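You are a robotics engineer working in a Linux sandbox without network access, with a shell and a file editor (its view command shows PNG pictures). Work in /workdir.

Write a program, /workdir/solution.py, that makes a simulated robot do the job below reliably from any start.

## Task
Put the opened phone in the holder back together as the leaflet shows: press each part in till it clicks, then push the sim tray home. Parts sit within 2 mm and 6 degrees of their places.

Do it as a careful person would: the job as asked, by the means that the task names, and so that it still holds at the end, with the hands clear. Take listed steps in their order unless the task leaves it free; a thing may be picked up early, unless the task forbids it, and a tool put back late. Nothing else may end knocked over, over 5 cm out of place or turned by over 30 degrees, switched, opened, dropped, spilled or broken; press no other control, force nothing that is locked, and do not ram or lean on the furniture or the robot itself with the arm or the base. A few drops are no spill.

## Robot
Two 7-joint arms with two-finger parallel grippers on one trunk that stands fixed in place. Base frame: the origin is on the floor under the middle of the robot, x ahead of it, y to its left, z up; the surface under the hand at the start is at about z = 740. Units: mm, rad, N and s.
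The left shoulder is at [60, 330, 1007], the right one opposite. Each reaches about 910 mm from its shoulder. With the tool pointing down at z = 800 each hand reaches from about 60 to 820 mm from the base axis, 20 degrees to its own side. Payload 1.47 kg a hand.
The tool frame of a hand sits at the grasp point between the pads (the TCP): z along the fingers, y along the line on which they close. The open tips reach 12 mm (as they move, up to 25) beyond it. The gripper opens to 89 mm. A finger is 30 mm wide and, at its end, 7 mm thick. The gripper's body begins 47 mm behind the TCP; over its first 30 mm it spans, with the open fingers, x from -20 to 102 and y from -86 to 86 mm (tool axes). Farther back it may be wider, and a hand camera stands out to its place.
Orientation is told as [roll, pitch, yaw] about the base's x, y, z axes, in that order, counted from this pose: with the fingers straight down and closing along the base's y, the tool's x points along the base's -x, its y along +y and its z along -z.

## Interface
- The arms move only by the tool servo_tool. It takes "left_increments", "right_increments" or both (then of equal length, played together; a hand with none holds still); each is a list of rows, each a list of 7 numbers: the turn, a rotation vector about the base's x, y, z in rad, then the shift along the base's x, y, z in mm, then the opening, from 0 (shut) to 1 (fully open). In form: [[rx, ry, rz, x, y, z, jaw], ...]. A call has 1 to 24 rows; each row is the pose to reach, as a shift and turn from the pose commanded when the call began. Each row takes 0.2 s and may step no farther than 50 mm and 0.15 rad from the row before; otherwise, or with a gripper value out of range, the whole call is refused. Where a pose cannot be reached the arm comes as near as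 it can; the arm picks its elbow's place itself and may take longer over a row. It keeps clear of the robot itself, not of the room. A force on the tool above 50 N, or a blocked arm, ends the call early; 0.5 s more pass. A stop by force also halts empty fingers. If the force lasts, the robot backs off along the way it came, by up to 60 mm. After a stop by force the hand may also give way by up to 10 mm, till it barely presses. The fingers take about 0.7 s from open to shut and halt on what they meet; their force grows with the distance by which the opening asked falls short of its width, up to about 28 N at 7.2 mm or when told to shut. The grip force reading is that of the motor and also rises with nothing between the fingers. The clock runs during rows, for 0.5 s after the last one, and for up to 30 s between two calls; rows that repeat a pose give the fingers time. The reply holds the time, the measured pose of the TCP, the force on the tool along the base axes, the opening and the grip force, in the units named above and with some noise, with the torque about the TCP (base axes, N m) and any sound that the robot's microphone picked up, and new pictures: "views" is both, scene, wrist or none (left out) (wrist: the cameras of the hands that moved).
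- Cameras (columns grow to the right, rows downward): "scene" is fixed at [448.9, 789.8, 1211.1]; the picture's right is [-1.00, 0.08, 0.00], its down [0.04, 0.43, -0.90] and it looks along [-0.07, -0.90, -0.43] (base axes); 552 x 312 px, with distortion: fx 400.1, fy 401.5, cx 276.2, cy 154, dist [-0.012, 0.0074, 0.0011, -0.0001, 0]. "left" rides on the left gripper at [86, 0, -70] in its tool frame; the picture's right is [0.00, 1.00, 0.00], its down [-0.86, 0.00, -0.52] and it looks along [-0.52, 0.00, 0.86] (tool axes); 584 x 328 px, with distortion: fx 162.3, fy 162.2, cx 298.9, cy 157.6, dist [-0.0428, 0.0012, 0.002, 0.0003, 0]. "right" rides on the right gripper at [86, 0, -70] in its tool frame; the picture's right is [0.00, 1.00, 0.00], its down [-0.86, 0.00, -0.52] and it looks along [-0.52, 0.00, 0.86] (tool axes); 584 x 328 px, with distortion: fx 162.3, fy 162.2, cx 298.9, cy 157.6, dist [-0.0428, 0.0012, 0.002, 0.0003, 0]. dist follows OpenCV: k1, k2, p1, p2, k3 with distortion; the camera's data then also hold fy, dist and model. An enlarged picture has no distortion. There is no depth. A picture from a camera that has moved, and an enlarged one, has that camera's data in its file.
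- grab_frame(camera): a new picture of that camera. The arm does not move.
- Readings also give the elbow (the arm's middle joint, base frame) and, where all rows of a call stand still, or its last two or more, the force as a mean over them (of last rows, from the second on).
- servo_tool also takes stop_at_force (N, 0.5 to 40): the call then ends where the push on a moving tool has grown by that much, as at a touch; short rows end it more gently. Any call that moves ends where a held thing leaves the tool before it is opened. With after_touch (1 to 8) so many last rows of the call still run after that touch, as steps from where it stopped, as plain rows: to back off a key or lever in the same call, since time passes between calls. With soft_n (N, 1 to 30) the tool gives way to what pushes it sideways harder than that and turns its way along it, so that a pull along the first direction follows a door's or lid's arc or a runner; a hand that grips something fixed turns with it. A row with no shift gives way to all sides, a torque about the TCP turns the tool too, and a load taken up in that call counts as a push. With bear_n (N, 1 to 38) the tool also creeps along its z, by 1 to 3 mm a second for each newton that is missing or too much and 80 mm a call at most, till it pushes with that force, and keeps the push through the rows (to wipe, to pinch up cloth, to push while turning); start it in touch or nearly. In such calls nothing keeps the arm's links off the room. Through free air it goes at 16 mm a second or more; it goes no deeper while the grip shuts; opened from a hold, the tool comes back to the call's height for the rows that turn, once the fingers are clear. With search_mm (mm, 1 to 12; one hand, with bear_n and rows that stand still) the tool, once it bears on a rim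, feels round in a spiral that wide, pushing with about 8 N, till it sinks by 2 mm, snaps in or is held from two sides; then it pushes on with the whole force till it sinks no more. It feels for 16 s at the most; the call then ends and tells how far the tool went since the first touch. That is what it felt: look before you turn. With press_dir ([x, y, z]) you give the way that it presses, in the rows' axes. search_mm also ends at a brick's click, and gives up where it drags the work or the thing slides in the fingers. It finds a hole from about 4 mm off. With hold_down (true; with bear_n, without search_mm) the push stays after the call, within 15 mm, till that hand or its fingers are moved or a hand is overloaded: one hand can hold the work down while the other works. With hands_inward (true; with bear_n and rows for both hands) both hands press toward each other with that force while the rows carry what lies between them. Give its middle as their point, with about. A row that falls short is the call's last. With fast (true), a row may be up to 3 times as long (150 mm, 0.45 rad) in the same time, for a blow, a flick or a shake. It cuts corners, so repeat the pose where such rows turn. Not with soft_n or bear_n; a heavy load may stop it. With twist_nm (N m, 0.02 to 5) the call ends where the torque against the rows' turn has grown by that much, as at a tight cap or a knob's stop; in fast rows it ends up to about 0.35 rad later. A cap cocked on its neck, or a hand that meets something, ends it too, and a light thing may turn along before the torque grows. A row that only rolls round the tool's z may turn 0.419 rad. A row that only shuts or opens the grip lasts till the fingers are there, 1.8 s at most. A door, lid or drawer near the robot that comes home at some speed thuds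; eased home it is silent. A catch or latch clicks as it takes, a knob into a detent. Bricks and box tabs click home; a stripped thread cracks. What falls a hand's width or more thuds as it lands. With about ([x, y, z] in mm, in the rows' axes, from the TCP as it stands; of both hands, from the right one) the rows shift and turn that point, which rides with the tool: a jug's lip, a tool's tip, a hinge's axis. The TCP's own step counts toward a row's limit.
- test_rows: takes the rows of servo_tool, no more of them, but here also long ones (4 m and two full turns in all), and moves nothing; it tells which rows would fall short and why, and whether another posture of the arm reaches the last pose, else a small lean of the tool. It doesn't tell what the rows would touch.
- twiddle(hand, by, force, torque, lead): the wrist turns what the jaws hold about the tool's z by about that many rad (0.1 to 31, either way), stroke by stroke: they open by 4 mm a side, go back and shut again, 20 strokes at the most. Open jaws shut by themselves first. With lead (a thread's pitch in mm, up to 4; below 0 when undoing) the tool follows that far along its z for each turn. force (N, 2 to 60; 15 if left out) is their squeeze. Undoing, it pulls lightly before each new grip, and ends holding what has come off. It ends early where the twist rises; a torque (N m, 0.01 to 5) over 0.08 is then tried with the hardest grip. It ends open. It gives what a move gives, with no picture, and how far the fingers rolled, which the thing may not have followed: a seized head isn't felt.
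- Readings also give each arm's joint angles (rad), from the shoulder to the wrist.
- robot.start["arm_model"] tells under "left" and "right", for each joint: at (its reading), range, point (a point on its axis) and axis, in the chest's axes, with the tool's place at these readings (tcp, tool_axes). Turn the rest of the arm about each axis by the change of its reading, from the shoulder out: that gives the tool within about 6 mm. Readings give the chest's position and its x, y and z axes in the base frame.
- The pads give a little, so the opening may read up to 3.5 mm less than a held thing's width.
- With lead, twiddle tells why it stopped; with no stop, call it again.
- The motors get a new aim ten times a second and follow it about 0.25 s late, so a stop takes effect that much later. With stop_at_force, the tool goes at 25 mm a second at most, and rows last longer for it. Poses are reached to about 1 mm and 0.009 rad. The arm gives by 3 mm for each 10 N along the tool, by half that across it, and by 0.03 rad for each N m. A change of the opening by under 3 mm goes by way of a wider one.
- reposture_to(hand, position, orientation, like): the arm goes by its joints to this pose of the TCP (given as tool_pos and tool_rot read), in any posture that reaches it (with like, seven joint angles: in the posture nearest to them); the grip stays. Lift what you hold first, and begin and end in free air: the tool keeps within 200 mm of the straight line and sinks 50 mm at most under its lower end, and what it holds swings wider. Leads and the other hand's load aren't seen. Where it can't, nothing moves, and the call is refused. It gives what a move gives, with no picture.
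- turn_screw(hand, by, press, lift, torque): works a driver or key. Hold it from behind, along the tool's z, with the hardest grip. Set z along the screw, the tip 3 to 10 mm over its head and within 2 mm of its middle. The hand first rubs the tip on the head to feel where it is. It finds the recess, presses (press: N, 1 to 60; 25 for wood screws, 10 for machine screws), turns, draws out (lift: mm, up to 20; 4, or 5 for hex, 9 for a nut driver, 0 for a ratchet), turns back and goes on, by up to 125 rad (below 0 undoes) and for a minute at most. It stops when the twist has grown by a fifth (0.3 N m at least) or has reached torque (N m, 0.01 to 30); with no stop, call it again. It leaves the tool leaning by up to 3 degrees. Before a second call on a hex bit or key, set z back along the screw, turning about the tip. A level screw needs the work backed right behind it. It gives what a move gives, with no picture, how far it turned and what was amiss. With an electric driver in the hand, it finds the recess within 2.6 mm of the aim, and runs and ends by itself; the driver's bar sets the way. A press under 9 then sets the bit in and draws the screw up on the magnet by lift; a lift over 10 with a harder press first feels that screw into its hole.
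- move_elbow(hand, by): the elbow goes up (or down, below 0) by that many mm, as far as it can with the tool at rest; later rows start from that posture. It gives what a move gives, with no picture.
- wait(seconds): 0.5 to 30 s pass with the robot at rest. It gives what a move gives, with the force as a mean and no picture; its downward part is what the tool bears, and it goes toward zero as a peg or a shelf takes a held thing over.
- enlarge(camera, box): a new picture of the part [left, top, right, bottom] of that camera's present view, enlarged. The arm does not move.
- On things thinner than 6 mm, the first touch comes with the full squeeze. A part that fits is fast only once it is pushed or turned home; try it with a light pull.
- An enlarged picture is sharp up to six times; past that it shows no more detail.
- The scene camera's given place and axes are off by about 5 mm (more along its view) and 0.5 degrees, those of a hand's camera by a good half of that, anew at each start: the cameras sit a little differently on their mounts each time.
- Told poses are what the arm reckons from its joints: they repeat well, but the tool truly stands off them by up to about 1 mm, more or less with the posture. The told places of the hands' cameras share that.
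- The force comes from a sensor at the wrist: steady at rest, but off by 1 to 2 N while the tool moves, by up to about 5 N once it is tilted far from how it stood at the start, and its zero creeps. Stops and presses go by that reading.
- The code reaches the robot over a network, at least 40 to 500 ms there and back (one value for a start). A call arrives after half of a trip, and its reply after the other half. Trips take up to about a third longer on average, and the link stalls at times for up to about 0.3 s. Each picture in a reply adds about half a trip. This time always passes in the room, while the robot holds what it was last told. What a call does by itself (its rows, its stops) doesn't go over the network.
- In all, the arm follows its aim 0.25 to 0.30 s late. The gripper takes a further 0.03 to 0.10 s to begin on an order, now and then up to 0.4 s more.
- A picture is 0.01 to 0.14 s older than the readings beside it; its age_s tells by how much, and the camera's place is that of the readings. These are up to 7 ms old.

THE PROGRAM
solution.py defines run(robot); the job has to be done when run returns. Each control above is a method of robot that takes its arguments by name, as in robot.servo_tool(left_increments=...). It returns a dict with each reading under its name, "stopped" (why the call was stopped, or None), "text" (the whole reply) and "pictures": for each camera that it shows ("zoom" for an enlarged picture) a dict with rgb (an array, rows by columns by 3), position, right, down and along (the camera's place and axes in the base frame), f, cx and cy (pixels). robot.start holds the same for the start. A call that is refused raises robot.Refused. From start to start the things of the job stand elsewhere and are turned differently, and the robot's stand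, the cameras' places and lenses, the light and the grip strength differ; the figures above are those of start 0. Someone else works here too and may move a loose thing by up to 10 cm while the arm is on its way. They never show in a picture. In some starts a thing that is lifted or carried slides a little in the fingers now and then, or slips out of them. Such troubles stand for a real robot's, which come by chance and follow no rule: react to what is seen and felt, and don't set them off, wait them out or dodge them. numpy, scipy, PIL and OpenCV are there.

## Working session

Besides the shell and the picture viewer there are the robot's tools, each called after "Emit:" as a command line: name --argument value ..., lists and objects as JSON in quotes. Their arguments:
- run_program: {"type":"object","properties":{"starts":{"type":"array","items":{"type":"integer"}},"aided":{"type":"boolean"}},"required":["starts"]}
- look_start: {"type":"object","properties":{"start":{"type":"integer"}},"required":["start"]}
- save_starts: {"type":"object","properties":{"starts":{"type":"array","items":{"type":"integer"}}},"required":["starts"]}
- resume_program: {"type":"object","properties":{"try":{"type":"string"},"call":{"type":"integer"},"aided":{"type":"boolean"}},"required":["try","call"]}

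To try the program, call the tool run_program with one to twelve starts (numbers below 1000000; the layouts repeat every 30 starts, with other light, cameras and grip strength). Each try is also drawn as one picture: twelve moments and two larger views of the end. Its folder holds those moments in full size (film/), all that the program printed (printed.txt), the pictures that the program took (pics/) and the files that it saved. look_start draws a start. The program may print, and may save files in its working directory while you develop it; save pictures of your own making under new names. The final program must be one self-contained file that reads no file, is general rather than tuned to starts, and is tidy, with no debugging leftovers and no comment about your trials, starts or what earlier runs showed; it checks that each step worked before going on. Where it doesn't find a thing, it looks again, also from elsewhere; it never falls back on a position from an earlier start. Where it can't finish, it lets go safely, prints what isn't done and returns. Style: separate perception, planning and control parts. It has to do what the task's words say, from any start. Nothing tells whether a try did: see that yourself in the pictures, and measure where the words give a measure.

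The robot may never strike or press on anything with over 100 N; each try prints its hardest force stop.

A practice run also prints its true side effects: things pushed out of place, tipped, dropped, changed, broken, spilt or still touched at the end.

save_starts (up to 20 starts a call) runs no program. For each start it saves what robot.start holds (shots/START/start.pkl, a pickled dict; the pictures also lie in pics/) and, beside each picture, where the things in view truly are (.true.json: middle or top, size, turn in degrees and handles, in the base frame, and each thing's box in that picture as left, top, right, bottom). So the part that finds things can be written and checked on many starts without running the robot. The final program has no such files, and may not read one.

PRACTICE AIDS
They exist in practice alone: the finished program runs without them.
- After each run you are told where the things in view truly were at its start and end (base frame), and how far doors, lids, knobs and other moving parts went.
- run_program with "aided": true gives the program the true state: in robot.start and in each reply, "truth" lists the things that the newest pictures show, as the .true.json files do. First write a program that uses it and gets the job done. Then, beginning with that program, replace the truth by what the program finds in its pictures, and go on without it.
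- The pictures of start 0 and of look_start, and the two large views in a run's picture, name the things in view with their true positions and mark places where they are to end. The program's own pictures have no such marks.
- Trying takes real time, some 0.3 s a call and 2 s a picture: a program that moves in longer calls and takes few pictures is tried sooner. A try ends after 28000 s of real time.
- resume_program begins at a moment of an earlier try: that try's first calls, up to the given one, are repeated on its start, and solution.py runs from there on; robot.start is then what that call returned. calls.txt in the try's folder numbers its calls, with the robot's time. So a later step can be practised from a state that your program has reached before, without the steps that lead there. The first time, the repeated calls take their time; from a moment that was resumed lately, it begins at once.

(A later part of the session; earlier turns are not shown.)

```bash
cd /workdir; cat src/a_head* src/b_geom* src/c_models*
```

```text
"""Refit the opened phone: find each part, set it in its place, press it till it clicks, push the sim tray home.

Units are mm, rad and N. The phone, the mats and the parts each have a frame of their own: u points to the phone's top
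end, v to its left and z up, from the phone's floor or from the thing's underside. A hand's frame sits at its TCP, with
z up when the fingers point down, y along their closing line, and the camera on the -x side.
"""
import copy
from collections import namedtuple
from contextlib import suppress
from itertools import product

import cv2
import numpy as np
from scipy.optimize import least_squares
from scipy.spatial.transform import Rotation


# ---------------------------------------------------------------------------------------------------------------------
# Geometry
# ---------------------------------------------------------------------------------------------------------------------

QUARTER = np.pi / 2


def wrap(angle, period=2 * np.pi):
    return (angle + period / 2) % period - period / 2


def turn(yaw):
    c, s = np.cos(yaw), np.sin(yaw)
    return np.array([[c, -s, 0], [s, c, 0], [0, 0, 1]])


class Frame:
    """A rigid pose. `a * b` is the pose b, given in the frame a."""

    def __init__(self, origin, axes):
        self.origin, self.axes = np.array(origin, float), np.array(axes, float)

    def __mul__(self, inner):
        return Frame(self.place(inner.origin), self.axes @ inner.axes)

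    def inverse(self):
        return Frame(-self.origin @ self.axes, self.axes.T)

    def place(self, points):
        """Points of this frame in the outer frame."""
        return np.asarray(points, float) @ self.axes.T + self.origin

    def read(self, points):
        """Points of the outer frame in this frame."""
        return (np.asarray(points, float) - self.origin) @ self.axes

    def shifted(self, shift):
        return Frame(self.origin + shift, self.axes)

    def raised(self, height):
        return self.shifted([0, 0, height])

    def nudged(self, step):
        """Shifted by step[:3] and turned by the rotation vector step[3:], both in its own axes."""
        return self * Frame(step[:3], cv2.Rodrigues(np.array(step[3:], float))[0])

    def step_to(self, other):
        """The step by which `nudged` leads to the other pose."""
        return np.append(self.read(other.origin), Rotation.from_matrix(self.axes.T @ other.axes).as_rotvec())

    def levelled(self):
        return at(*self.origin, self.yaw)

    @property
    def yaw(self):
        return np.arctan2(self.axes[1, 0] - self.axes[0, 1], self.axes[0, 0] + self.axes[1, 1])

    @property
    def tilt(self):
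        return np.arccos(np.clip(self.axes[2, 2], -1, 1))


def at(x=0.0, y=0.0, z=0.0, yaw=0.0, pitch=0.0, roll=0.0):
    return Frame([x, y, z], Rotation.from_euler("xyz", [roll, pitch, yaw]).as_matrix())


# ---------------------------------------------------------------------------------------------------------------------
# The phone, the mats and the parts
# ---------------------------------------------------------------------------------------------------------------------

Slab = namedtuple("Slab", "u v length width corner bottom top colour")

SILVER, BLACK, WHITE, COPPER = (185, 176, 170), (50, 50, 53), (240, 235, 238), (200, 128, 98)
TEAL, SLATE, BLUE, GREY = (75, 160, 162), (70, 70, 72), (70, 140, 205), (150, 148, 152)
NAVY = (60, 68, 90)

LOOKS = {
    "main board": [
        (0, 0, 33, 46, 1, 0, 1, (50, 112, 75)), (3.6, 11.5, 21.5, 19.1, 0, 1.1, 2.05, SILVER),
        (5.3, -11, 18.6, 20, 0, 1.1, 2.05, SILVER), (5, -9.5, 10.1, 11.1, 0, 2.15, 2.15, COPPER),
        (-13.4, 14.4, 2.55, 9.3, 0, 1.35, 1.35, SILVER), (-13.4, -12.05, 2.2, 7.35, 0, 1.35, 1.35, SILVER)],
    "large camera": [
        (0, 0, 14.9, 14.9, 0.3, 0, 3.9, SILVER), (0, 0, 12, 12, 6, 4.2, 4.9, BLACK),
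        (0, 0, 4.2, 4.2, 2.1, 5.15, 5.15, SILVER), (0, 0, 3, 3, 1.5, 5.15, 5.15, BLACK)],
    "small camera": [
        (0, 0, 11.9, 11.9, 0.3, 0, 3.6, (195, 150, 75)), (0, 0, 9.6, 9.6, 4.8, 3.85, 4.5, BLACK),
        (0, 0, 3.4, 3.4, 1.7, 4.75, 4.75, SILVER), (0, 0, 2.4, 2.4, 1.2, 4.75, 4.75, BLACK)],
    "earpiece": [(0, 0, 7, 16, 0.3, 0, 3.15, BLACK), (0, 0, 3.8, 12.2, 1.9, 3.5, 3.5, COPPER)],
    "vibration motor": [(0, 0, 10, 10, 5, 0, 3, (165, 165, 172)), (0, 0, 8.1, 8.1, 4.05, 3.6, 3.6, (210, 62, 60))],
    "charging board": [
        (0, 0, 18, 30, 1, 0, 1.1, (55, 80, 150)), (-3, 8, 8.1, 10.1, 0, 1.3, 3.1, SILVER),
        (-5.3, -4.55, 7.3, 8.7, 0.8, 1.7, 3.75, SILVER), (5.5, 0, 3.7, 9.9, 0, 1.2, 3.3, BLACK),
        (5.5, 0, 2.55, 8.4, 0, 3.4, 3.4, SILVER)],
    "loudspeaker": [
        (0, 0, 18, 20, 0.8, 0, 3.95, (62, 63, 68)), (2.4, 0, 9.2, 14.1, 1.5, 4.5, 4.5, SILVER),
        (-6.5, 0, 3.15, 14.15, 0, 4.5, 4.5, WHITE)],
    "battery": [
        (0, 0, 77.6, 57.8, 0.5, 0, 3.5, (185, 180, 180)), (36.4, 0, 4.8, 57.6, 0, 4.2, 4.2, (215, 168, 45)),
        (36, -22.1, 6, 6, 0, 4.3, 4.3, BLACK)],
    "ribbon": [
        (0, 0, 98.1, 12.1, 0, 0.1, 0.3, (195, 120, 60)), (46.7, 0, 4, 10.1, 0, 0.35, 0.35, SILVER),
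        (-46.7, 0, 4, 10.1, 0, 0.35, 0.35, SILVER)],
    "shield": [
        (4, 0, 24, 44, 2, 0.6, 0.9, (66, 66, 70)), (-10.5, 13, 11, 18, 1, 0.6, 0.9, (66, 66, 70)),
        *[(u, v, 2.9, 2.9, 1.45, 1, 1, SILVER) for u in (13, -5) for v in (19.05, -19.6)]],
    "cover": [(0, 0, 158, 75, 9, 0, 3, (55, 160, 165)), (56.7, 25.5, 37.3, 18, 7, 4, 4.8, BLACK)],
    "sim tray": [
        (0, 0, 15, 27.4, 1, 0, 1.35, (85, 158, 158)), (0, 5, 8.9, 12.3, 0.5, 1.35, 1.35, WHITE),
        (0, 5, 7.1, 9, 1.2, 1.35, 1.35, (202, 157, 78))],
    "battery bed": [
        (-13, 0, 66, 48, 0, 0, 0, SLATE), *[(-13, v, 54.1, 8.1, 0, 0.05, 0.05, (190, 205, 230)) for v in (17, -17)]],
    "left mat": [(0, 0, 200, 210, 8, 0, 4, BLUE)],
    "right mat": [(0, 0, 240, 230, 8, 0, 4, BLUE)],
}
LOOKS["phone"] = [(0, 0, 158, 75, 9, 0, 4.5, TEAL), (0, 0, 152, 70, 6, 4.5, 0, GREY), *LOOKS["battery bed"],
                  (47.5, -10.1, 35, 48, 0, 0, 2, SLATE), (47.5, -22, 16.3, 24, 0, 2.05, 2.05, SILVER)]

TABLE = 740.0       # about where the table's top is; the heights that matter are felt
PHONE_FLOOR = 30.2  # above the table
PHONE_BACK = -2.2   # the phone's underside, the walls of its pockets and its rim, above its floor
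WALL = 1.8
RIM = 5.1
COVER_TOP = 6.8

# What the hands have to keep clear of, in the frame of the phone or of a mat.
HOLDER = [Slab(u, 0, length, width, corner, 0, top, None) for u, length, width, corner, top in (
    (0, 24, 164, 0, -22), (0, 198, 122, 0, -20), (-75, 18, 86, 0, 4), (75, 18, 86, 0, 4), (0, 158, 75, 9, RIM),
    (0, 152, 70, 6, WALL), (-12.5, 77, 57, 0, 0))]
PEDESTAL = 0.8   # its size, as a share of its part's
LEAFLET = 190.0  # how far beyond the phone's middle the wrist may go

# side:     the hand that works the part, and so the mat that it lies on
# rest:     its pedestal, in the mat's frame
# seat:     its place, in the phone's frame
# symmetry: how many turns of it look alike
# grips:    the hand's yaw in its frame, the best first
# hold:     where the middle of the fingers' lower edge is when they grip it
# crown:    the point of its top that is felt and pressed
Part = namedtuple("Part", "name side rest seat symmetry grips hold crown")

PARTS = [  # in the leaflet's order
    Part("main board", "left", at(60, 55, 14.2), at(47.5, -10.1, 2.05), 1, (1, 0), (0, 0, -3), (1, 0, 2.1)),
    Part("large camera", "left", at(60, -15, 14.2), at(66, 25.5), 4, (0, 1), (0, 0, -1.2), (0, 0, 5.1)),
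    Part("small camera", "left", at(60, -70, 14.2), at(46.5, 25.5), 4, (0, 1), (0, 0, -1.5), (0, 0, 4.75)),
    Part("earpiece", "left", at(0, -70, 14.2), at(71.5, -9), 2, (1, 0), (0, 0, -1.8), (-1.2, 0, 3.45)),
    Part("vibration motor", "left", at(-60, -70, 14.2), at(-65.5, 28), 0, (1, 0), (0, 0, -1.2), (0, -1.5, 3.6)),
    Part("charging board", "left", at(-60, 55, 14.2), at(-65.5, 4.5), 1, (1, 0), (0, 0, -3.5), (0, 0, 3.3)),
    Part("loudspeaker", "left", at(-60, -15, 14.2), at(-65.5, -23.2), 1, (1, 0), (0, 0, -1), (0, 0, 4.5)),
    Part("battery", "right", at(58, 68, 14.2), at(-12.5, 0), 1, (0,), (0, 0, -0.8), (0, 0, 4.2)),
    Part("ribbon", "left", at(0, 35, 14.1, QUARTER), at(-13.4, 4.3, 4.2), 2, (0,), (0, 0, 0.3), (0, 0, 0.3)),
    Part("shield", "right", at(-30, 68, 14.2), at(47.5, -10.1, 4.2), 1, (0,), (4, 0, -3.5), (3, 0, 1)),
    Part("cover", "right", at(0, -52, 17.2), at(0, 0, 3.1), 1, (0,), (0, 0, -1), (0, 0, 3.7)),
    Part("sim tray", "right", at(-88, 72, 14.2), at(47.55, -23.8, 0.05), 1, (-1,), (0, -18, -6), (0, 0, 1.35)),
]
RIBBON, SHIELD, COVER, TRAY = PARTS[-4:]
SIDE = 37.5                         # half the phone's width
MOUTH = TRAY.seat * at(0, -27.4)    # the tray with its nose at the slot
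```

```bash
cd /workdir; cat src/d_view* src/e_shape* src/f_locate*
```

```text
# ---------------------------------------------------------------------------------------------------------------------
# Perception: pictures, shapes and how to match them
# ---------------------------------------------------------------------------------------------------------------------

class View:
    """A picture and its camera, whose x is the picture's right, y its down and z the way it looks.

    `mount` is the step from the told camera to the true one, `white` the colour that a grey thing has in the picture.
    """

    def __init__(self, picture, mount=np.zeros(6), white=np.ones(3)):
        left, _, right = np.linalg.svd(np.stack([picture[k] for k in ("right", "down", "along")], 1))
        self.told = Frame(picture["position"], left @ right)
        self.camera = self.told.nudged(mount)
        self.focal = np.array([picture["f"], picture.get("fy", picture["f"])], float)
        self.centre = np.array([picture["cx"], picture["cy"]], float)
        self.dist = picture.get("dist")
        self.image = (picture["rgb"] / white).astype(np.float32)
        self.smooth = cv2.GaussianBlur(self.image, (0, 0), 0.8)
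        self.size = np.array(self.image.shape[1::-1])

    def project(self, points, camera=None):
        local = (camera or self.camera).read(points)
        depth = np.maximum(local[..., 2], 1e-3)
        x, y = local[..., 0] / depth, local[..., 1] / depth
        if self.dist is not None:
            k1, k2, p1, p2, k3 = self.dist
            r2 = np.minimum(x * x + y * y, 6.0)
            radial = 1 + r2 * (k1 + r2 * (k2 + r2 * k3))
            x, y = (x * radial + 2 * p1 * x * y + p2 * (r2 + 2 * x * x),
                    y * radial + 2 * p2 * x * y + p1 * (r2 + 2 * y * y))
        return np.stack([x, y], -1) * self.focal + self.centre

    def inside(self, pixels, margin=0):
        return np.all((pixels >= margin) & (pixels <= self.size - 1 - margin), axis=-1)

    def sample(self, pixels, image=None):
        """The colours at a two-dimensional array of pixels."""
        pixels = np.clip(pixels, -10, self.size + 10).astype(np.float32)
        return cv2.remap(self.smooth if image is None else image, pixels[..., 0], pixels[..., 1], cv2.INTER_CUBIC,
                         borderMode=cv2.BORDER_REPLICATE)

    def scale(self, point):
        """Pixels per mm at that point."""
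        return self.focal[0] / max(self.camera.read(point)[2], 1.0)

    def plan(self, plane, count, cell):
        """The picture laid flat on a frame's xy plane, `count` cells to each side, and which of the cells it shows."""
        x, y = np.meshgrid(*[np.arange(-count, count + 1) * cell] * 2)
        pixels = self.project(plane.place(np.stack([x, y, 0 * x], -1)))
        image = cv2.GaussianBlur(self.image, (0, 0), max(0.35 * cell * self.scale(plane.origin), 0.3))
        return self.sample(pixels, image), self.inside(pixels)

    def covers(self, frame, half, points):
        """Which points are seen through a rectangle of that half size in a frame's xy plane."""
        lens, ends = frame.read(self.camera.origin), frame.read(points)
        return np.all(abs(lens[:2] + (ends - lens)[..., :2] * lens[2] / (lens[2] - ends[..., 2:])) < half, axis=-1)

    def slide(self, pose, z):
        """The pose moved along the line of sight to the height z."""
        ray = pose.origin - self.camera.origin
        return pose.shifted(ray * (z - pose.origin[2]) / ray[2])


def tint(colours):
    """Colours without their brightness; dark ones count as nearly grey."""
    colours = np.asarray(colours, float)
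    return (colours + 12) / (colours.sum(-1, keepdims=True) + 36)


def slab_at(slabs, points):
    """The uppermost slab at each point, or -1."""
    found = np.full(points.shape[:-1], -1)
    for i, s in enumerate(slabs):
        over = np.maximum(abs(points - [s.u, s.v]) - (np.array([s.length, s.width]) / 2 - s.corner), 0)
        found[np.hypot(over[..., 0], over[..., 1]) <= s.corner] = i
    return found


class Shape:
    """What a thing looks like: slabs with rounded corners, listed from the lowest up, and points along their edges."""

    def __init__(self, slabs):
        self.slabs = [Slab(*s) for s in slabs]
        self.body = self.slabs[0]
        colours = np.array([s.colour for s in self.slabs], float)
        tables = []
        for i, slab in enumerate(self.slabs):
            points, normals = self.rim(slab, np.clip((slab.length + slab.width) / 30, 0.5, 2.5))
            inner, outer = (slab_at(self.slabs, points + side * normals) for side in (-0.2, 0.2))
            contrast = (colours[outer] - colours[i]) * (outer >= 0)[:, None]
            keep = (inner == i) & (outer < i) & ((outer < 0) | contrast.any(1))
            heights = np.tile([slab.bottom, slab.top], (len(points), 1))
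            tables.append(np.column_stack([points, normals, heights, contrast])[keep])
        self.points, self.normals, self.heights, contrast = np.split(np.vstack(tables), [2, 4, 6], axis=1)
        self.contrast = contrast / np.maximum(np.linalg.norm(contrast, axis=1, keepdims=True), 1)
        self.radius = np.hypot(*self.points.T).max()
        spots = np.mgrid[-1:1:31j, -1:1:31j].reshape(2, -1).T * (abs(self.points).max(0) - 0.5)
        owner = slab_at(self.slabs, spots)
        self.spots = np.column_stack([spots, [self.slabs[i].top for i in owner]])[owner >= 0]
        self.tints = tint(colours[owner[owner >= 0]])

    @staticmethod
    def rim(slab, spacing):
        """Points along a slab's outline and the outward normals there; sharp corners are left out."""
        half = np.array([slab.length, slab.width]) / 2 - slab.corner
        points, normals = [], []
        for quarter in range(4):
            normal = np.round(turn(quarter * QUARTER)[:2, 0])
            along = np.array([-normal[1], normal[0]])
            reach = abs(along) @ half
            count = int(round(2 * reach / spacing))
            for t in (np.arange(count) + 0.5) / max(count, 1) * 2 - 1:
                points.append(normal * (half + slab.corner) + along * t * max(reach - 0.2, 0))
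                normals.append(normal)
            count = int(round(slab.corner * QUARTER / spacing)) if slab.corner > 0.9 else 0
            for angle in (quarter + (np.arange(count) + 0.5) / max(count, 1)) * QUARTER:
                normals.append(turn(angle)[:2, 0])
                points.append((normal + along) * half + slab.corner * normals[-1])
        return np.array(points) + [slab.u, slab.v], np.array(normals)

    @property
    def outline(self):
        return np.column_stack([self.points, self.heights[:, 1]])

    def only(self, test):
        """The shape cut down to the points that pass a test."""
        shape, keep = copy.copy(self), test(self.outline)
        shape.spots, shape.tints = self.spots[test(self.spots)], self.tints[test(self.spots)]
        shape.points, shape.normals = self.points[keep], self.normals[keep]
        shape.heights, shape.contrast = self.heights[keep], self.contrast[keep]
        return shape

    def underside(self):
        """The shape seen from below, in its frame turned over about u."""
        return Shape([s._replace(v=-s.v, bottom=-s.top, top=-s.bottom) for s in self.slabs if s.bottom == self.body.bottom])

    def edges(self, eye):
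        """The edge points as seen from a point of the shape's frame: a slab's foot toward the eye, else its top."""
        facing = ((eye[:2] - self.points) * self.normals).sum(1) > 0
        return np.column_stack([self.points, np.where(facing, *self.heights.T)])

    def likeness(self, view, pose):
        """The share of the shape's top that has its colours in the picture."""
        pixels = view.project(pose.place(self.spots))
        alike = np.linalg.norm(tint(view.sample(pixels[None])[0]) - self.tints, axis=1) < 0.1
        shown = view.inside(pixels)
        return alike[shown].sum() / max(shown.sum(), 1)


class Trace:
    """The edges of a picture that lie within `reach` pixels of where a shape at a pose has its own."""

    def __init__(self, view, shape, pose, reach):
        points = shape.edges(pose.read(view.camera.origin))
        normals = np.column_stack([shape.normals, np.zeros(len(points))])
        pixels = view.project(pose.place(points))
        along = view.project(pose.place(points + 0.1 * np.cross([0, 0, 1], normals))) - pixels
        along /= np.maximum(np.linalg.norm(along, axis=1, keepdims=True), 1e-9)
        across = np.stack([-along[:, 1], along[:, 0]], 1)
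        across *= np.sign(((view.project(pose.place(points + 0.1 * normals)) - pixels) * across).sum(1, keepdims=True))
        steps = np.arange(-reach - 1, reach + 1.01, 0.5)
        lines = pixels[:, None] + steps[:, None] * across[:, None]
        profile = np.mean([view.sample(lines + side * along[:, None]) for side in (-1.2, 0, 1.2)], axis=0)
        change, steps = profile[:, 2:] - profile[:, :-2], steps[1:-1]
        strength = np.where(shape.contrast.any(1)[:, None], (change * shape.contrast[:, None]).sum(2),
                            np.linalg.norm(change, axis=2))
        middle = strength[:, 1:-1]
        peak = (middle >= strength[:, :-2]) & (middle > strength[:, 2:]) & (middle > 3)
        merit = np.sqrt(abs(middle)) * peak * np.exp(-0.5 * (steps[1:-1] / reach) ** 2)
        rows, edge = np.arange(len(pixels)), merit.argmax(1) + 1
        before, top, after = (strength[rows, edge + k] for k in (-1, 0, 1))
        offset = steps[edge] + np.clip((before - after) / np.minimum(before - 2 * top + after, -1e-6), -2, 2) / 4
        shown = view.inside(pixels, 3)
        found = shown & peak.any(1)
        self.view, self.points, self.across = view, points[found], across[found]
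        self.pixels = (pixels + offset[:, None] * across)[found]
        self.expected = max(shown.sum(), len(points) / 3)

    def errors(self, pose, camera=None):
        return ((self.view.project(pose.place(self.points), camera) - self.pixels) * self.across).sum(1)


Match = namedtuple("Match", "pose score colour")


def fit(views, shape, start, prior, freedom, reaches=(8, 5, 3, 3)):
    """Lay the shape's edges on those of the pictures, from the pose `start`.

    The pose is held to `prior` by the six spreads in `freedom`. The match tells the shares of edges and of colours
    that agree, in the picture where they are least.
    """
    def errors(step):
        pose = prior.nudged(step)
        return np.concatenate([trace.errors(pose) for trace in traces])

    step, freedom = prior.step_to(start), np.array(freedom, float)
    for reach in reaches:
        traces = [Trace(view, shape, prior.nudged(step), reach) for view in views]
        for _ in range(3):
            now = errors(step)
            slopes = np.stack([errors(step + d) - now for d in np.eye(6) * 1e-4], 1) * 1e4
            weights = 150 / traces[0].expected / (1 + (now / (reach / 5)) ** 2)
            step -= np.linalg.solve(slopes.T * weights @ slopes + np.diag(freedom ** -2),
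                                    slopes.T * weights @ now + step / freedom ** 2)
    pose = prior.nudged(step)
    return Match(pose, min((abs(trace.errors(pose)) < 1).sum() / trace.expected for trace in traces),
                 min(shape.likeness(view, pose) for view in views))


def best(matches):
    return max(matches, key=lambda match: match.score + match.colour / 2)


def convincing(match):
    return match.score > 0.6 and match.colour > 0.45


def search(view, shape, guess, radius, swing, count):
    """The likeliest poses of the shape within `radius` and `swing` of the guess, by how the edges run."""
    cell = max(shape.radius / 32, radius / 300, 0.3, 0.7 / view.scale(guess.origin))
    half, span = int(shape.radius / cell + 5 / cell) + 2, int(radius / cell) + 1
    level = shape.heights.mean()
    image, shown = view.plan(guess * at(z=level), span + half, cell)
    image = np.sqrt(np.maximum(image, 0))
    dx, dy = (cv2.Sobel(image, cv2.CV_32F, *order) / 8 for order in ((1, 0), (0, 1)))
    xx, xy, yy = (dx * dx).sum(2), (dx * dy).sum(2), (dy * dy).sum(2)
    grain = np.stack([xx - yy, 2 * xy], -1) * (shown / (xx + yy + 0.1))[..., None].astype(np.float32)
    yaws = np.linspace(-swing, swing, 2 * int(np.ceil(swing * shape.radius / cell / 2.2)) + 1)
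    scores = []
    for yaw in yaws:
        eye = (guess * at(yaw=yaw)).read(view.camera.origin)
        points = shape.edges(eye)
        points += (points - eye) * ((level - points[:, 2]) / (points[:, 2] - eye[2]))[:, None]
        column, row = np.clip(np.round((points @ turn(yaw).T)[:, :2] / cell).astype(int), -half, half).T + half
        angle = 2 * (np.arctan2(shape.normals[:, 1], shape.normals[:, 0]) + yaw)
        pattern = np.zeros((2 * half + 1, 2 * half + 1, 2), np.float32)
        np.add.at(pattern, (row, column), np.stack([np.cos(angle), np.sin(angle)], 1))
        scores.append(cv2.matchTemplate(grain, cv2.GaussianBlur(pattern, (0, 0), 0.7), cv2.TM_CCORR))
    scores, poses = np.array(scores), []
    for _ in range(count):
        index, row, column = np.unravel_index(scores.argmax(), scores.shape)
        poses.append(guess * at((column - span) * cell, (row - span) * cell, 0, yaws[index]))
        scores[abs(wrap(yaws - yaws[index])) < 0.5, max(row - 4, 0):row + 5, max(column - 4, 0):column + 5] = -np.inf
    return poses


SHAPES = {name: Shape(slabs) for name, slabs in LOOKS.items()}
OVER = at(roll=np.pi)

LYING = (20, 20, 0.02, 1e-3, 1e-3, 0.5)  # spreads of a pose: flat, at a known height
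LOOSE = (5, 5, 5, 0.3, 0.3, 0.3)         # lying anyhow


def side_shown(view, shape, pose):
    """The side of a shape at a pose that the camera sees, and that side's frame in the shape's."""
    return (shape, at()) if pose.read(view.camera.origin)[2] > 0 else (shape.underside(), OVER)


def locate(view, name, guess, radius, swing, freedom=LYING, count=3):
    """The best match of the named thing within `radius` and `swing` of the guess."""
    shape, side = side_shown(view, SHAPES[name], guess)
    starts = search(view, shape, guess * side, radius, swing, count)
    match = best(fit([view], shape, start, guess * side if swing < 1 and radius < 20 else start, freedom) for start in starts)
    return match._replace(pose=match.pose * side)


def blots(view, shape, plane, radius, count, wanted):
    """The wanted points of a plane where something of the shape's colours stands out from its surroundings."""
    image, shown = view.plan(plane, radius, 1.0)
    rows, columns = np.mgrid[-radius:radius + 1, -radius:radius + 1]
    shown &= wanted(plane.place(np.stack([columns, rows, 0 * rows], -1)))
    size = int(np.clip(min(shape.body.length, shape.body.width), 7, 30))
    ground = cv2.medianBlur(np.clip(image, 0, 255).astype(np.uint8), 4 * size + 1)
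    contrast = np.minimum(np.linalg.norm(np.sqrt(abs(image)) - np.sqrt(ground, dtype=float), axis=2), 2.5)
    alike = np.min([np.linalg.norm(tint(image) - tint(s.colour), axis=2) for s in shape.slabs], axis=0) < 0.08
    merit, points = cv2.GaussianBlur(contrast * alike * shown, (0, 0), size / 3), []
    for _ in range(count):
        row, column = np.unravel_index(merit.argmax(), merit.shape)
        if merit[row, column] < 0.3:
            break
        points.append(plane.place([column - radius, row - radius, 0]))
        cv2.circle(merit, (int(column), int(row)), int(max(shape.radius, 12)), 0, -1)
    return points


def recognise(view, shape, point, tilts):
    """The best match of a shape near a point, when it may be tilted by any of these angles, in any direction."""
    sight = (view.camera.origin - point) / np.linalg.norm(view.camera.origin - point)
    planes = [at(*point, yaw, tilt) for tilt in tilts for yaw in np.linspace(0, 2 * np.pi, 1 + int(14 * np.sin(tilt)), False)]
    starts = [start for plane in planes if plane.axes[:, 2] @ sight > 0.3
              for start in search(view, shape, plane, 5 + 0.7 * shape.radius, np.pi, 2)]
    match = best(fit([view], shape, start, start, LOOSE, (14, 8, 4)) for start in starts)
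    return fit([view], shape, match.pose, match.pose, LOOSE)


def tray_overhang(view, phone):
    """How far the sim tray stands out of the phone, in a picture taken along the phone's side."""
    cell = 0.25
    plan, _ = view.plan(phone * at(TRAY.seat.origin[0], -SIDE - 10, 0.7), 72, cell)
    teal = np.linalg.norm(tint(plan) - tint(TEAL), axis=2) < np.linalg.norm(tint(plan) - tint(NAVY), axis=2)
    extent, aside = (teal | (plan.mean(2) > 150)).sum(0) * cell, abs(np.arange(-72, 73)) * cell
    return np.median(extent[aside < 6]) - np.median(extent[(aside > 10) & (aside < 14)])


def phone_with(parts):
    """The marks by which the phone is known while these parts are in it."""
    slabs = list(LOOKS["battery bed"])
    for part in (part for part in parts if part is not RIBBON):
        u, v, z = part.seat.origin
        foot = PHONE_BACK if part is COVER else None
        for s in SHAPES[part.name].slabs:
            slabs.append(s._replace(u=s.u + u, v=s.v + v, bottom=foot or max(s.bottom + z, WALL), top=s.top + z))
            foot = None
    return Shape(slabs)


def unhidden(points, eye, gap, held, half):
    """Which points the camera at `eye` sees past the fingers and a held thing of that half size, in the hand's frame."""
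    def meet(plane):
        lens, ends = plane.read(eye), plane.read(points)
        return (lens + (ends - lens) * (lens[2] / np.maximum(lens[2] - ends[:, 2:], 1)))[:, :2]

    x, y = meet(at(z=-tip_depth(gap))).T
    behind_fingers = (x > -18) & (abs(y) < gap / 2 + 20 + 0.5 * x)
    behind_thing = np.all(abs(meet(held)) < np.add(half, 5), axis=1)
    return (x > -102) & (x < 70) & (abs(y) < 150 + x / 2) & ~behind_fingers & ~behind_thing


def white_of(view):
    """The colour of the table in a picture, scaled to a mean of one."""
    plan, shown = view.plan(at(*view.camera.origin[:2], TABLE).shifted([120, 0, 0]), 60, 5)
    colours = plan[shown]
    pale = colours[colours.min(1) >= np.percentile(colours.min(1), 60)]
    white = np.median(pale, axis=0)
    return white / white.mean()


def calibrate(views, phone, floor):
    """The camera's mount and the phone's pose, from views of the battery bed at several yaws and its felt height."""
    bed, count = SHAPES["battery bed"], len(views)
    traces = [Trace(view, bed, locate(view, "battery bed", phone, 16, 0.06, (9, 9, 9, .02, .02, .1)).pose, 3)
              for view in views]

    def errors(x):
        mount, pose, slips = x[:6], at(x[6], x[7], floor, x[8]), x[9:].reshape(count, 3)
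        seen = [t.errors(pose, t.view.told.nudged(mount).shifted(slip)) for t, slip in zip(traces, slips)]
        return np.concatenate([*seen, slips.ravel() / 0.15, mount[:3] / 8, mount[3:] / 0.005])

    x = np.concatenate([np.zeros(6), phone.origin[:2], [phone.yaw], np.zeros(3 * count)])
    x = least_squares(errors, x, x_scale="jac", loss="soft_l1").x
    result = least_squares(errors, x, x_scale="jac", loss="cauchy")
    x = result.x
    return x[:6], at(x[6], x[7], floor, x[8]), np.mean(abs(result.fun) < 1)
```

```bash
cd /workdir; cat src/g_plan* src/h_arm*
```

```text
# ---------------------------------------------------------------------------------------------------------------------
# Planning
# ---------------------------------------------------------------------------------------------------------------------

FINGER = 15.0  # half the width of a finger
OPEN = 88.8    # the widest opening
LEANS = np.radians(np.arange(0, 35, 2))
PRESS_LEAN = 0.35
PINCH_LEANS = np.radians([38, 48, 0, -30, 56])

# hand:  the hand's pose in the part's frame
# width: the part's width between the pads
# slack: how far short of that pose the fingers may come to rest, when they are to go down till they touch
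Grip = namedtuple("Grip", "hand width slack")


class Trouble(Exception):
    """A step that did not work."""


def tip_depth(gap):
    """How far the fingertips reach beyond the TCP."""
    return np.interp(gap, [0, 8.1, 18.1, 35.9, 58.1, 75.8, OPEN], [24.3, 24.9, 25.1, 24.1, 21.3, 16.8, 12.2])


CORNER = np.array([0.5 - FINGER, 0, -tip_depth(0)])  # the corner of the shut fingertips that feels and presses


def hand_points(gap):
    """Points on the fingers, under the gripper's body and round the wrist."""
    section = [(x, 0) for x in range(-15, 16, 3)] + list(product((-FINGER, 0, FINGER), range(4, 45, 5)))
    fingers = [(x, side * (gap / 2 + share * (6 + up / 4)), up - tip_depth(gap))
               for x, up in section for side in (-1, 1) for share in (0.1, 0.55, 1)]
    body = list(product(np.linspace(-102, 20, 7), np.linspace(-86, 86, 9), [47]))
    wrist = [(75 * np.cos(angle), 75 * np.sin(angle), 150) for angle in np.arange(12) * np.pi / 6]
    return np.array(fingers + body + wrist)


def box_points(shape, scale=1.0, margin=0.0, count=2):
    """A grid over the underside and the top of the box round a shape."""
    u, v = (np.linspace(-1, 1, count) * (scale * half + margin) for half in abs(shape.points).max(0))
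    return np.array(list(product(u, v, (shape.heights.min(), shape.heights.max()))))


class Relief:
    """A map, in cells of 1 mm, of how high the things stand that the hands have to keep clear of."""

    SPAN = 600

    def __init__(self, phone, mat, side, fitted, waiting):
        self.phone, self.corner = phone, phone.origin[:2] - self.SPAN
        self.map = np.full((2 * self.SPAN, 2 * self.SPAN), phone.origin[2] - PHONE_FLOOR)
        self.add(phone, HOLDER)
        self.add(mat, SHAPES[f"{side} mat"].slabs)
        for part in PARTS:
            slabs, body = SHAPES[part.name].slabs, SHAPES[part.name].body
            if part in fitted:
                self.add(phone * part.seat, slabs)
            if part.side == side:
                pedestal = body._replace(length=PEDESTAL * body.length, width=PEDESTAL * body.width, corner=0, top=0)
                self.add(mat * part.rest, slabs if part in waiting else [pedestal])
        self.map = cv2.dilate(self.map, np.ones((3, 3)))

    def cells(self, points):
        return tuple(np.clip(np.round(points[:, :2] - self.corner).astype(int), 0, 2 * self.SPAN - 1).T)

    def add(self, frame, slabs):
        size = int(max(np.hypot(abs(s.u) + s.length / 2, abs(s.v) + s.width / 2) for s in slabs)) + 1
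        points = np.mgrid[-size:size + 1, -size:size + 1, :1].reshape(3, -1).T + frame.origin
        owner = slab_at(slabs, frame.read(points)[:, :2])
        cells, tops = self.cells(points[owner >= 0]), np.array([s.top for s in slabs])[owner[owner >= 0]]
        self.map[cells] = np.maximum(self.map[cells], frame.origin[2] + tops)

    def height(self, points):
        return self.map[self.cells(np.atleast_2d(points))]

    def clearance(self, hand, gap):
        """How far the hand is above everything; a hand that would stand in the leaflet has none."""
        points = hand.place(hand_points(gap))
        beyond = self.phone.read(points)[:, 0] - LEAFLET - 0.4 * (points[:, 2] - self.phone.origin[2])
        return (points[:, 2] - self.height(points)).min() if beyond.max() < 0 else -np.inf


class Reach:
    """Which poses an arm takes at ease: the elbow up and a little bent, the wrist short of its stops."""

    TWIST = (0.2, 5.3)

    def __init__(self, start, side):
        model = start["arm_model"][side]
        shoulder, elbow, wrist = (np.array(model["point"][i]) for i in (1, 3, 5))
        self.shoulder = np.array(start["chest position"]) + shoulder @ np.array(start["chest axes"])
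        self.length = np.linalg.norm(elbow - shoulder) + np.linalg.norm(wrist - elbow) - 12
        self.tool = abs((wrist - model["tcp"]) @ model["tool_axes"][2])
        self.offset = np.sqrt(np.sum((wrist - model["tcp"]) ** 2) - self.tool ** 2)
        self.outward = 1 if side == "left" else -1

    def bearing(self, point):
        return np.arctan2(point[1] - self.shoulder[1], point[0] - self.shoulder[0])

    def twist(self, pose):
        """How far the wrist is turned from its first stop, where the camera is on the shoulder's side."""
        return wrap(self.outward * (pose.yaw - self.bearing(pose.origin)) - 2.8) + 2.8

    def yaw(self, pose):
        """The pose's yaw, counted within the turn that the wrist allows."""
        return self.bearing(pose.origin) + self.outward * self.twist(pose)

    def facing(self, point, yaw=0.0):
        """A level frame at the point, turned as nearly to the yaw as the wrist allows."""
        twist = np.clip(self.twist(at(*point, yaw)), self.TWIST[0] + 0.1, self.TWIST[1] - 0.1)
        return at(*point, self.bearing(point) + self.outward * twist)

    def allows(self, *poses):
        for pose in poses:
            x, y, z = pose.read(self.shoulder)
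            span = np.hypot(z - self.tool, np.hypot(x, y) - self.offset)
            if span > self.length or not self.TWIST[0] < self.twist(pose) < self.TWIST[1]:
                return False
        return True

    def serves(self, pose):
        """Whether the hand can come down to the pose from above."""
        return self.allows(pose, pose.raised(25))

    def nearest(self, pose):
        """The pose, moved toward the shoulder if it is out of reach, or away from it if the arm would be cramped."""
        away = turn(self.bearing(pose.origin))[:, 0]
        pose = pose.shifted(away * max(450 - (pose.origin - self.shoulder) @ away, 0))
        return next(filter(self.allows, (pose.shifted(-back * away) for back in range(0, 400, 5))), pose)

    def lean_to(self, spot, place, least=0.0):
        """The hand pose that brings a spot of the hand to a level frame, leaning outward no more than it must.

        A hand that is to lean by some least angle leans about its closing line alone.
        """
        toward = at(yaw=0 if least else self.bearing(place.origin) - place.yaw)
        for lean in np.maximum(LEANS, least):
            pose = place * toward * at(pitch=-lean) * toward.inverse() * at(*-np.array(spot))
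            if self.serves(pose):
                return pose
        raise Trouble("it is out of reach")


def turns_of(part):
    """The turns after which a part looks as before."""
    count = part.symmetry or 8
    return [at(yaw=2 * np.pi * k / count) for k in range(count)]


def offset(part, pose, place):
    """The part's pose in the frame of a place, turned as nearly like it as its symmetry allows."""
    local = place.inverse() * pose
    rest = wrap(local.yaw, 2 * np.pi / part.symmetry) if part.symmetry else 0
    return local * at(yaw=rest - local.yaw)


def lies_at(part, pose, place, distance, tilt):
    local = offset(part, pose, place)
    return np.hypot(*local.origin[:2]) < distance and abs(local.yaw) < 0.25 and local.tilt < tilt


def grips_of(part):
    """The ways to take a part from its pedestal, the best first. Leaning fingers hold it near their low corner."""
    body = SHAPES[part.name].body
    leans = LEANS[LEANS > 0.5] if part is RIBBON else LEANS
    for half_turn, lean, quarters, sign in product((0, 2), leans, part.grips, (-1, 1)):
        width = body.length if quarters % 2 else body.width
        hold = at(*part.hold, (quarters + half_turn) * QUARTER)
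        if part is not TRAY:
            hand = hold * at(pitch=sign * lean) * at(-sign * (FINGER - 3) * (lean > 0))
        elif half_turn == 0 and lean < 0.25:
            hand = (hold * at(-FINGER) * at(pitch=sign * lean) * at(FINGER)).raised(sign * lean * FINGER + lean * 5)
        else:
            continue
        yield Grip(hand * at(z=tip_depth(width)), width, 0)


def plan_grip(reach, part, pose, goal):
    """A grip with which the arm reaches both the part on its pedestal and the pose where it is let go."""
    for grip in grips_of(part):
        if reach.serves(pose * grip.hand) and reach.serves(goal * grip.hand):
            return grip
    raise Trouble("no grip reaches both the part and its place")


def pinches_of(reach, relief, part, pose):
    """The ways to take a part that lies anyhow, by the low corners of the fingers; the best come first."""
    shape = SHAPES[part.name]
    body = shape.body
    thickness = body.top - body.bottom
    depth = max(thickness + 1, 3.8)
    yaws = np.arange(4) * QUARTER if part.symmetry else np.arange(8) * QUARTER / 2
    for share, lean, yaw in product((0, 0.35, -0.35, 0.65, -0.65), PINCH_LEANS, yaws):
        width, length = abs(turn(yaw)[:2, :2].T @ [body.length, body.width])[::-1] if part.symmetry else [body.width] * 2
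        middle = pose * at(body.u, body.v, body.bottom + thickness / 2, yaw)
        across = middle.axes[:, 1]
        if abs(across[2]) > 0.5 or np.ptp(pose.place(shape.outline) @ across) > min(width + 1, OPEN - 12):
            continue
        ahead = np.cross(across, [0, 0, 1]) / np.hypot(*across[:2])
        level = Frame(middle.place([share * length / 2, 0, 0]), np.column_stack([ahead, across, np.cross(ahead, across)]))
        corner = at(-np.sign(lean) * FINGER, 0, tip_depth(width))
        hand = level * at(z=thickness / 2 - depth) * at(pitch=lean) * corner
        slack = depth - (min(2.8, thickness - 0.7) if lean else 2.8)
        if reach.serves(hand) and relief.clearance(hand, width + 6) > -slack:
            yield Grip(pose.inverse() * hand, width, slack)


def plan_pinches(reach, relief, part, pose, place):
    """Pinches, each with the turn of the place that it can bring the part to, or else with None."""
    pinches = list(pinches_of(reach, relief, part, pose))
    goals = [place] if part is TRAY else [place * turned for turned in turns_of(part)]
    direct = [(grip, goal) for grip in pinches for goal in goals if grip.hand.tilt < 1.05
              and reach.serves(goal * grip.hand) and relief.clearance(goal * grip.hand, grip.width + 2) > -7.5]
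    return direct or [(grip, None) for grip in sorted(pinches, key=lambda grip: laying(part, grip.hand)[1])]


def laying(part, hand):
    """How a part, with the hand at that pose in its frame, is laid on flat ground.

    Gives the edge on which it comes down, as a frame whose x points away from the part, and how steeply it then stands.
    """
    shape, options = SHAPES[part.name], []
    points = hand.place(hand_points(0))
    for sign in (1, -1):
        across = at(yaw=np.arctan2(-sign * hand.axes[0, 1], sign * hand.axes[1, 1]))
        hinge = across * at(across.read(shape.outline)[:, 0].max())
        for angle in np.radians(np.arange(0, 150, 5)):
            tipped = hinge * at(pitch=angle) * hinge.inverse()
            if (tipped * hand).tilt < 1.05 and tipped.place(points)[:, 2].min() > (2 if angle > 0.6 else -5):
                options.append((hinge, angle))
                break
    return min(options, key=lambda option: option[1], default=(at(), np.pi))


def free_places(relief, part, mat, near, yaw):
    """Poses on the mat where the part would lie flat with room round it, the nearest to a point and a yaw first."""
    shape, body = SHAPES[part.name], SHAPES[f"{part.side} mat"].body
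    support = np.vstack([box_points(shape, 0.5, count=5), box_points(shape, 0, 8, 3)])
    room = box_points(shape, 1, 9, 15)
    spots = mat.place([(u, v, 0) for u in np.arange(20, body.length, 10) - body.length / 2
                       for v in np.arange(20, body.width, 10) - body.width / 2])
    for step in (0, 1, -1, 2, -2, 3, -3, 4):
        for spot in sorted(spots, key=lambda spot: np.linalg.norm((spot - near)[:2])):
            place = at(*spot[:2], relief.height(spot)[0], yaw + step * QUARTER / 2)
            under, around = (relief.height(place.place(points)) - place.origin[2] for points in (support, room))
            if under.min() > -0.5 and around.max() < 0.5 and place.origin[2] > mat.origin[2] + 2:
                yield place


def plan_laying(reach, relief, part, held, gap, places):
    """The first of these places where the held part can be laid: its hinge and how steeply it comes down on that."""
    hinge, angle = laying(part, held.inverse())
    for place in places:
        hand = place * hinge * at(pitch=angle) * hinge.inverse() * held.inverse()
        if reach.serves(hand) and relief.clearance(hand, gap + 8) > (1 if angle > 0.6 else -5):
            return place, hinge, angle
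    raise Trouble("there is no room to lay it down")


def plan_drag(reach, relief, part, pose, spot):
    """The yaw at which a fingertip can be put on a spot of a part that cannot be gripped, and the way to draw it."""
    def openness(shift):
        heights = relief.height(pose.levelled().shifted(shift).place(box_points(shape, 1, 10, 9)))
        on_the_way = relief.height(np.linspace(spot, spot + shift, 12)).max()
        return -np.ptp(heights) - 5 * max(on_the_way - spot[2] + 1, 0) + 0.3 * shift @ downhill

    shape = SHAPES[part.name]
    downhill = pose.axes[:, 2] * np.sign(pose.axes[2, 2] - 0.15)
    shift = max((20 * turn(angle)[:, 0] for angle in np.arange(12) * np.pi / 6), key=openness)
    hands = [reach.facing(spot, quarter * QUARTER) * at(pitch=-PRESS_LEAN) * at(*-CORNER) for quarter in range(4)]
    return max(hands, key=lambda hand: (reach.serves(hand), min(relief.clearance(hand, 0), 1))).yaw, shift


# ---------------------------------------------------------------------------------------------------------------------
# Control
# ---------------------------------------------------------------------------------------------------------------------

class Progress:
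    """What both hands know: roughly where the phone is, what is in it, and how many clicks are still to be heard."""

    def __init__(self):
        self.phone, self.fitted = at(560, 0), []
        self.owed = self.pops = 0

    def hear(self, reply):
        sounds = " ".join(line for line in reply.get("text", "").splitlines() if line.startswith("heard"))
        if sounds:
            note("   !", sounds)
        self.pops += sounds.count("pop")
        self.owed += sounds.count("pop") - sounds.count("snap") - sounds.count("click")


class Arm:
    """One arm with its gripper and camera."""

    def __init__(self, robot, side, progress):
        self.robot, self.side, self.progress = robot, side, progress
        self.reach = Reach(robot.start, side)
        self.take(robot.start)
        self.aim, self.opening = self.pose, self.gap
        self.lens = View(robot.start["pictures"][side])
        self.eye, self.pictures = self.pose.inverse() * self.lens.told, 1
        self.mount, self.white = np.zeros(6), white_of(self.lens)

    def order(self, control, **arguments):
        try:
            reply = control(**arguments)
        except self.robot.Refused as refusal:
            raise Trouble(f"the robot refused a move ({refusal})")
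        self.progress.hear(reply)
        return reply

    def take(self, reply):
        self.reply = reply
        self.pose = at(*self.read("tool_pos"), *self.read("tool_rot")[::-1])

    def read(self, name):
        return np.array(self.reply[f"{self.side}_{name}"], float)

    @property
    def gap(self):
        return float(self.read("finger_gap"))

    @property
    def grips(self):
        return self.read("grip_force") > 1.5 and self.gap > 3

    def holds(self, width):
        return self.grips and -2.5 < self.gap - width < 1.5

    def is_at(self, pose, distance):
        miss = pose.step_to(self.pose)
        return np.linalg.norm(miss[:3]) < distance and np.linalg.norm(miss[3:]) < 0.015 + distance / 150

    def play(self, poses, openings=None, **options):
        """Send poses as the rows of one call. Tells whether something stopped the hand."""
        rows = [[*Rotation.from_matrix(pose.axes @ self.aim.axes.T).as_rotvec().tolist(),
                 *(pose.origin - self.aim.origin).tolist(), float(opening / OPEN)]
                for pose, opening in zip(poses, openings or [self.opening] * len(poses))]
        self.take(self.order(self.robot.servo_tool, **{f"{self.side}_increments": rows}, **options))
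        stopped = self.reply["stopped"]
        if stopped and "stop_at_force" not in options or not stopped and not self.is_at(poses[-1], 8):
            note("   !", stopped, poses[-1].step_to(self.pose), self.gap, self.read("joint angles"))
        self.aim = poses[-1] if not stopped and self.is_at(poses[-1], 8) else self.pose
        if stopped and "left the tool" in stopped:
            raise Trouble("it left the fingers")
        return bool(stopped)

    def unwind(self, pose):
        """Go to a pose in free air by the joints, into the plain posture with the elbow up."""
        like = [-self.reach.outward * self.reach.bearing(pose.origin), 0.4, 0, 1.9, 0, 1, self.reach.twist(pose) - np.pi]
        self.take(self.order(self.robot.reposture_to, hand=self.side, position=pose.origin.tolist(),
                             orientation=Rotation.from_matrix(pose.axes).as_euler("xyz").tolist(),
                             like=[float(angle) for angle in like]))
        self.aim = self.pose

    def path(self, start, goal, pace):
        """Poses from start to goal, at most `pace` mm apart, turning the way that the wrist allows."""
        first, last = (np.array([*pose.origin, self.reach.yaw(pose),
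                                 *Rotation.from_matrix(pose.axes @ turn(-pose.yaw)).as_rotvec()]) for pose in (start, goal))
        shift, swing, tilt = (np.linalg.norm(change) for change in np.split(last - first, [3, 4]))
        steps = np.linspace(first, last, int(max(shift / pace, (swing + tilt) / 0.13)) + 2)[1:]
        return [Frame(step[:3], Rotation.from_rotvec(step[4:]).as_matrix() @ turn(step[3])) for step in steps]

    def move(self, *goals, pace=40, opening=None, rest=1, **options):
        """Go through the goals in straight lines, as far as the arm follows. Tells whether something stopped it."""
        if opening is not None:
            self.opening = float(np.clip(opening, 0, OPEN))
        poses = [pose for start, goal in zip((self.aim, *goals), goals) for pose in self.path(start, goal, pace)]
        poses += poses[-1:] * rest
        for rows in np.array_split(poses, (len(poses) - 1) // 22 + 1):
            stopped = self.play(list(rows), **options)
            if self.aim is not rows[-1]:
                break
        return stopped

    def travel(self, goal, floor, load, opening=None):
        """Go up till the hand and the points of its load are above the floor, then across, and down to the goal."""
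        def clear(pose):
            return pose.raised(max(floor - pose.place(points)[:, 2].min(), 0))

        def glide(*goals, **options):
            if self.move(*goals, pace=pace, **options):
                raise Trouble("the hand met something on its way")

        points, pace = np.vstack([hand_points(0), *load]), 20 if load else 30
        if opening not in (None, self.opening) and not self.is_at(clear(self.pose), 5):
            glide(clear(self.aim), rest=0)
        glide(*map(clear, [self.aim, *self.path(self.aim, goal, pace - 1)]), opening=opening)
        if not self.is_at(clear(goal), 6):
            note("* unwinding", self.read("joint angles"), clear(goal).step_to(self.pose))
            glide(clear(self.aim).raised(40))
            self.unwind(clear(goal).raised(40))
        for _ in range(3):
            if self.is_at(goal, 1):
                return
            if not self.is_at(self.aim, 1):
                self.aim = self.pose
            glide(goal)
        if not self.is_at(goal, 3):
            raise Trouble("the arm does not get there")

    def ease_fingers(self, opening):
        """Move the fingers slowly: shut at speed, they tip a thin part over."""
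        openings = [*np.linspace(self.opening, opening, 13)[1:], opening, opening]
        self.opening = opening
        self.play([self.aim] * len(openings), openings)

    def open_fingers(self, opening):
        self.move(self.aim, opening=opening, rest=3)

    def feel(self, shift, force=2.0, pace=0.8):
        """Creep by the shift till the push has grown by the force. Tells whether it did."""
        return self.move(self.aim.shifted(shift), pace=pace, rest=0, stop_at_force=force)

    def settle(self, goal, tolerance, hop=(0, 0, 3)):
        """The arm lands with some scatter: hop off and land again till it is within the tolerances of the goal."""
        aim = goal
        for _ in range(8):
            miss = self.pose.origin - goal.origin
            if np.all(abs(miss) <= tolerance):
                break
            aim = aim.shifted(-0.3 * miss)
            if self.move(aim.shifted(hop), aim, pace=4, stop_at_force=4):
                break

    def view(self, picture):
        """The camera's told place is steadier than the hand's, so each picture also tells where the hand is."""
        view = View(picture, self.mount, self.white)
        self.pictures += 1
        self.eye = self.eye.nudged(self.eye.step_to(self.pose.inverse() * view.told) / self.pictures)
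        self.pose = view.told * self.eye.inverse()
        return view

    def look_around(self):
        return self.view(self.order(self.robot.grab_frame, camera=self.side)["pictures"][self.side])

    def look(self, pose, radius):
        """An enlarged picture of what lies within the radius of a pose."""
        return self.look_at(pose.place([radius * turn(angle)[:, 0] for angle in np.arange(8) * np.pi / 4]))

    def look_at(self, points, margin=0):
        """An enlarged picture of some points."""
        pixels = self.lens.project(points, (self.pose * self.eye).nudged(self.mount))
        size = self.lens.size * np.clip(((np.ptp(pixels, axis=0) + 2 * margin) / self.lens.size).max(), 1 / 6, 1)
        corner = np.clip((pixels.min(0) + pixels.max(0) - size) / 2, 0, self.lens.size - size)
        box = [*corner.tolist(), *(corner + size).tolist()]
        return self.view(self.order(self.robot.enlarge, camera=self.side, box=box)["pictures"]["zoom"])
```

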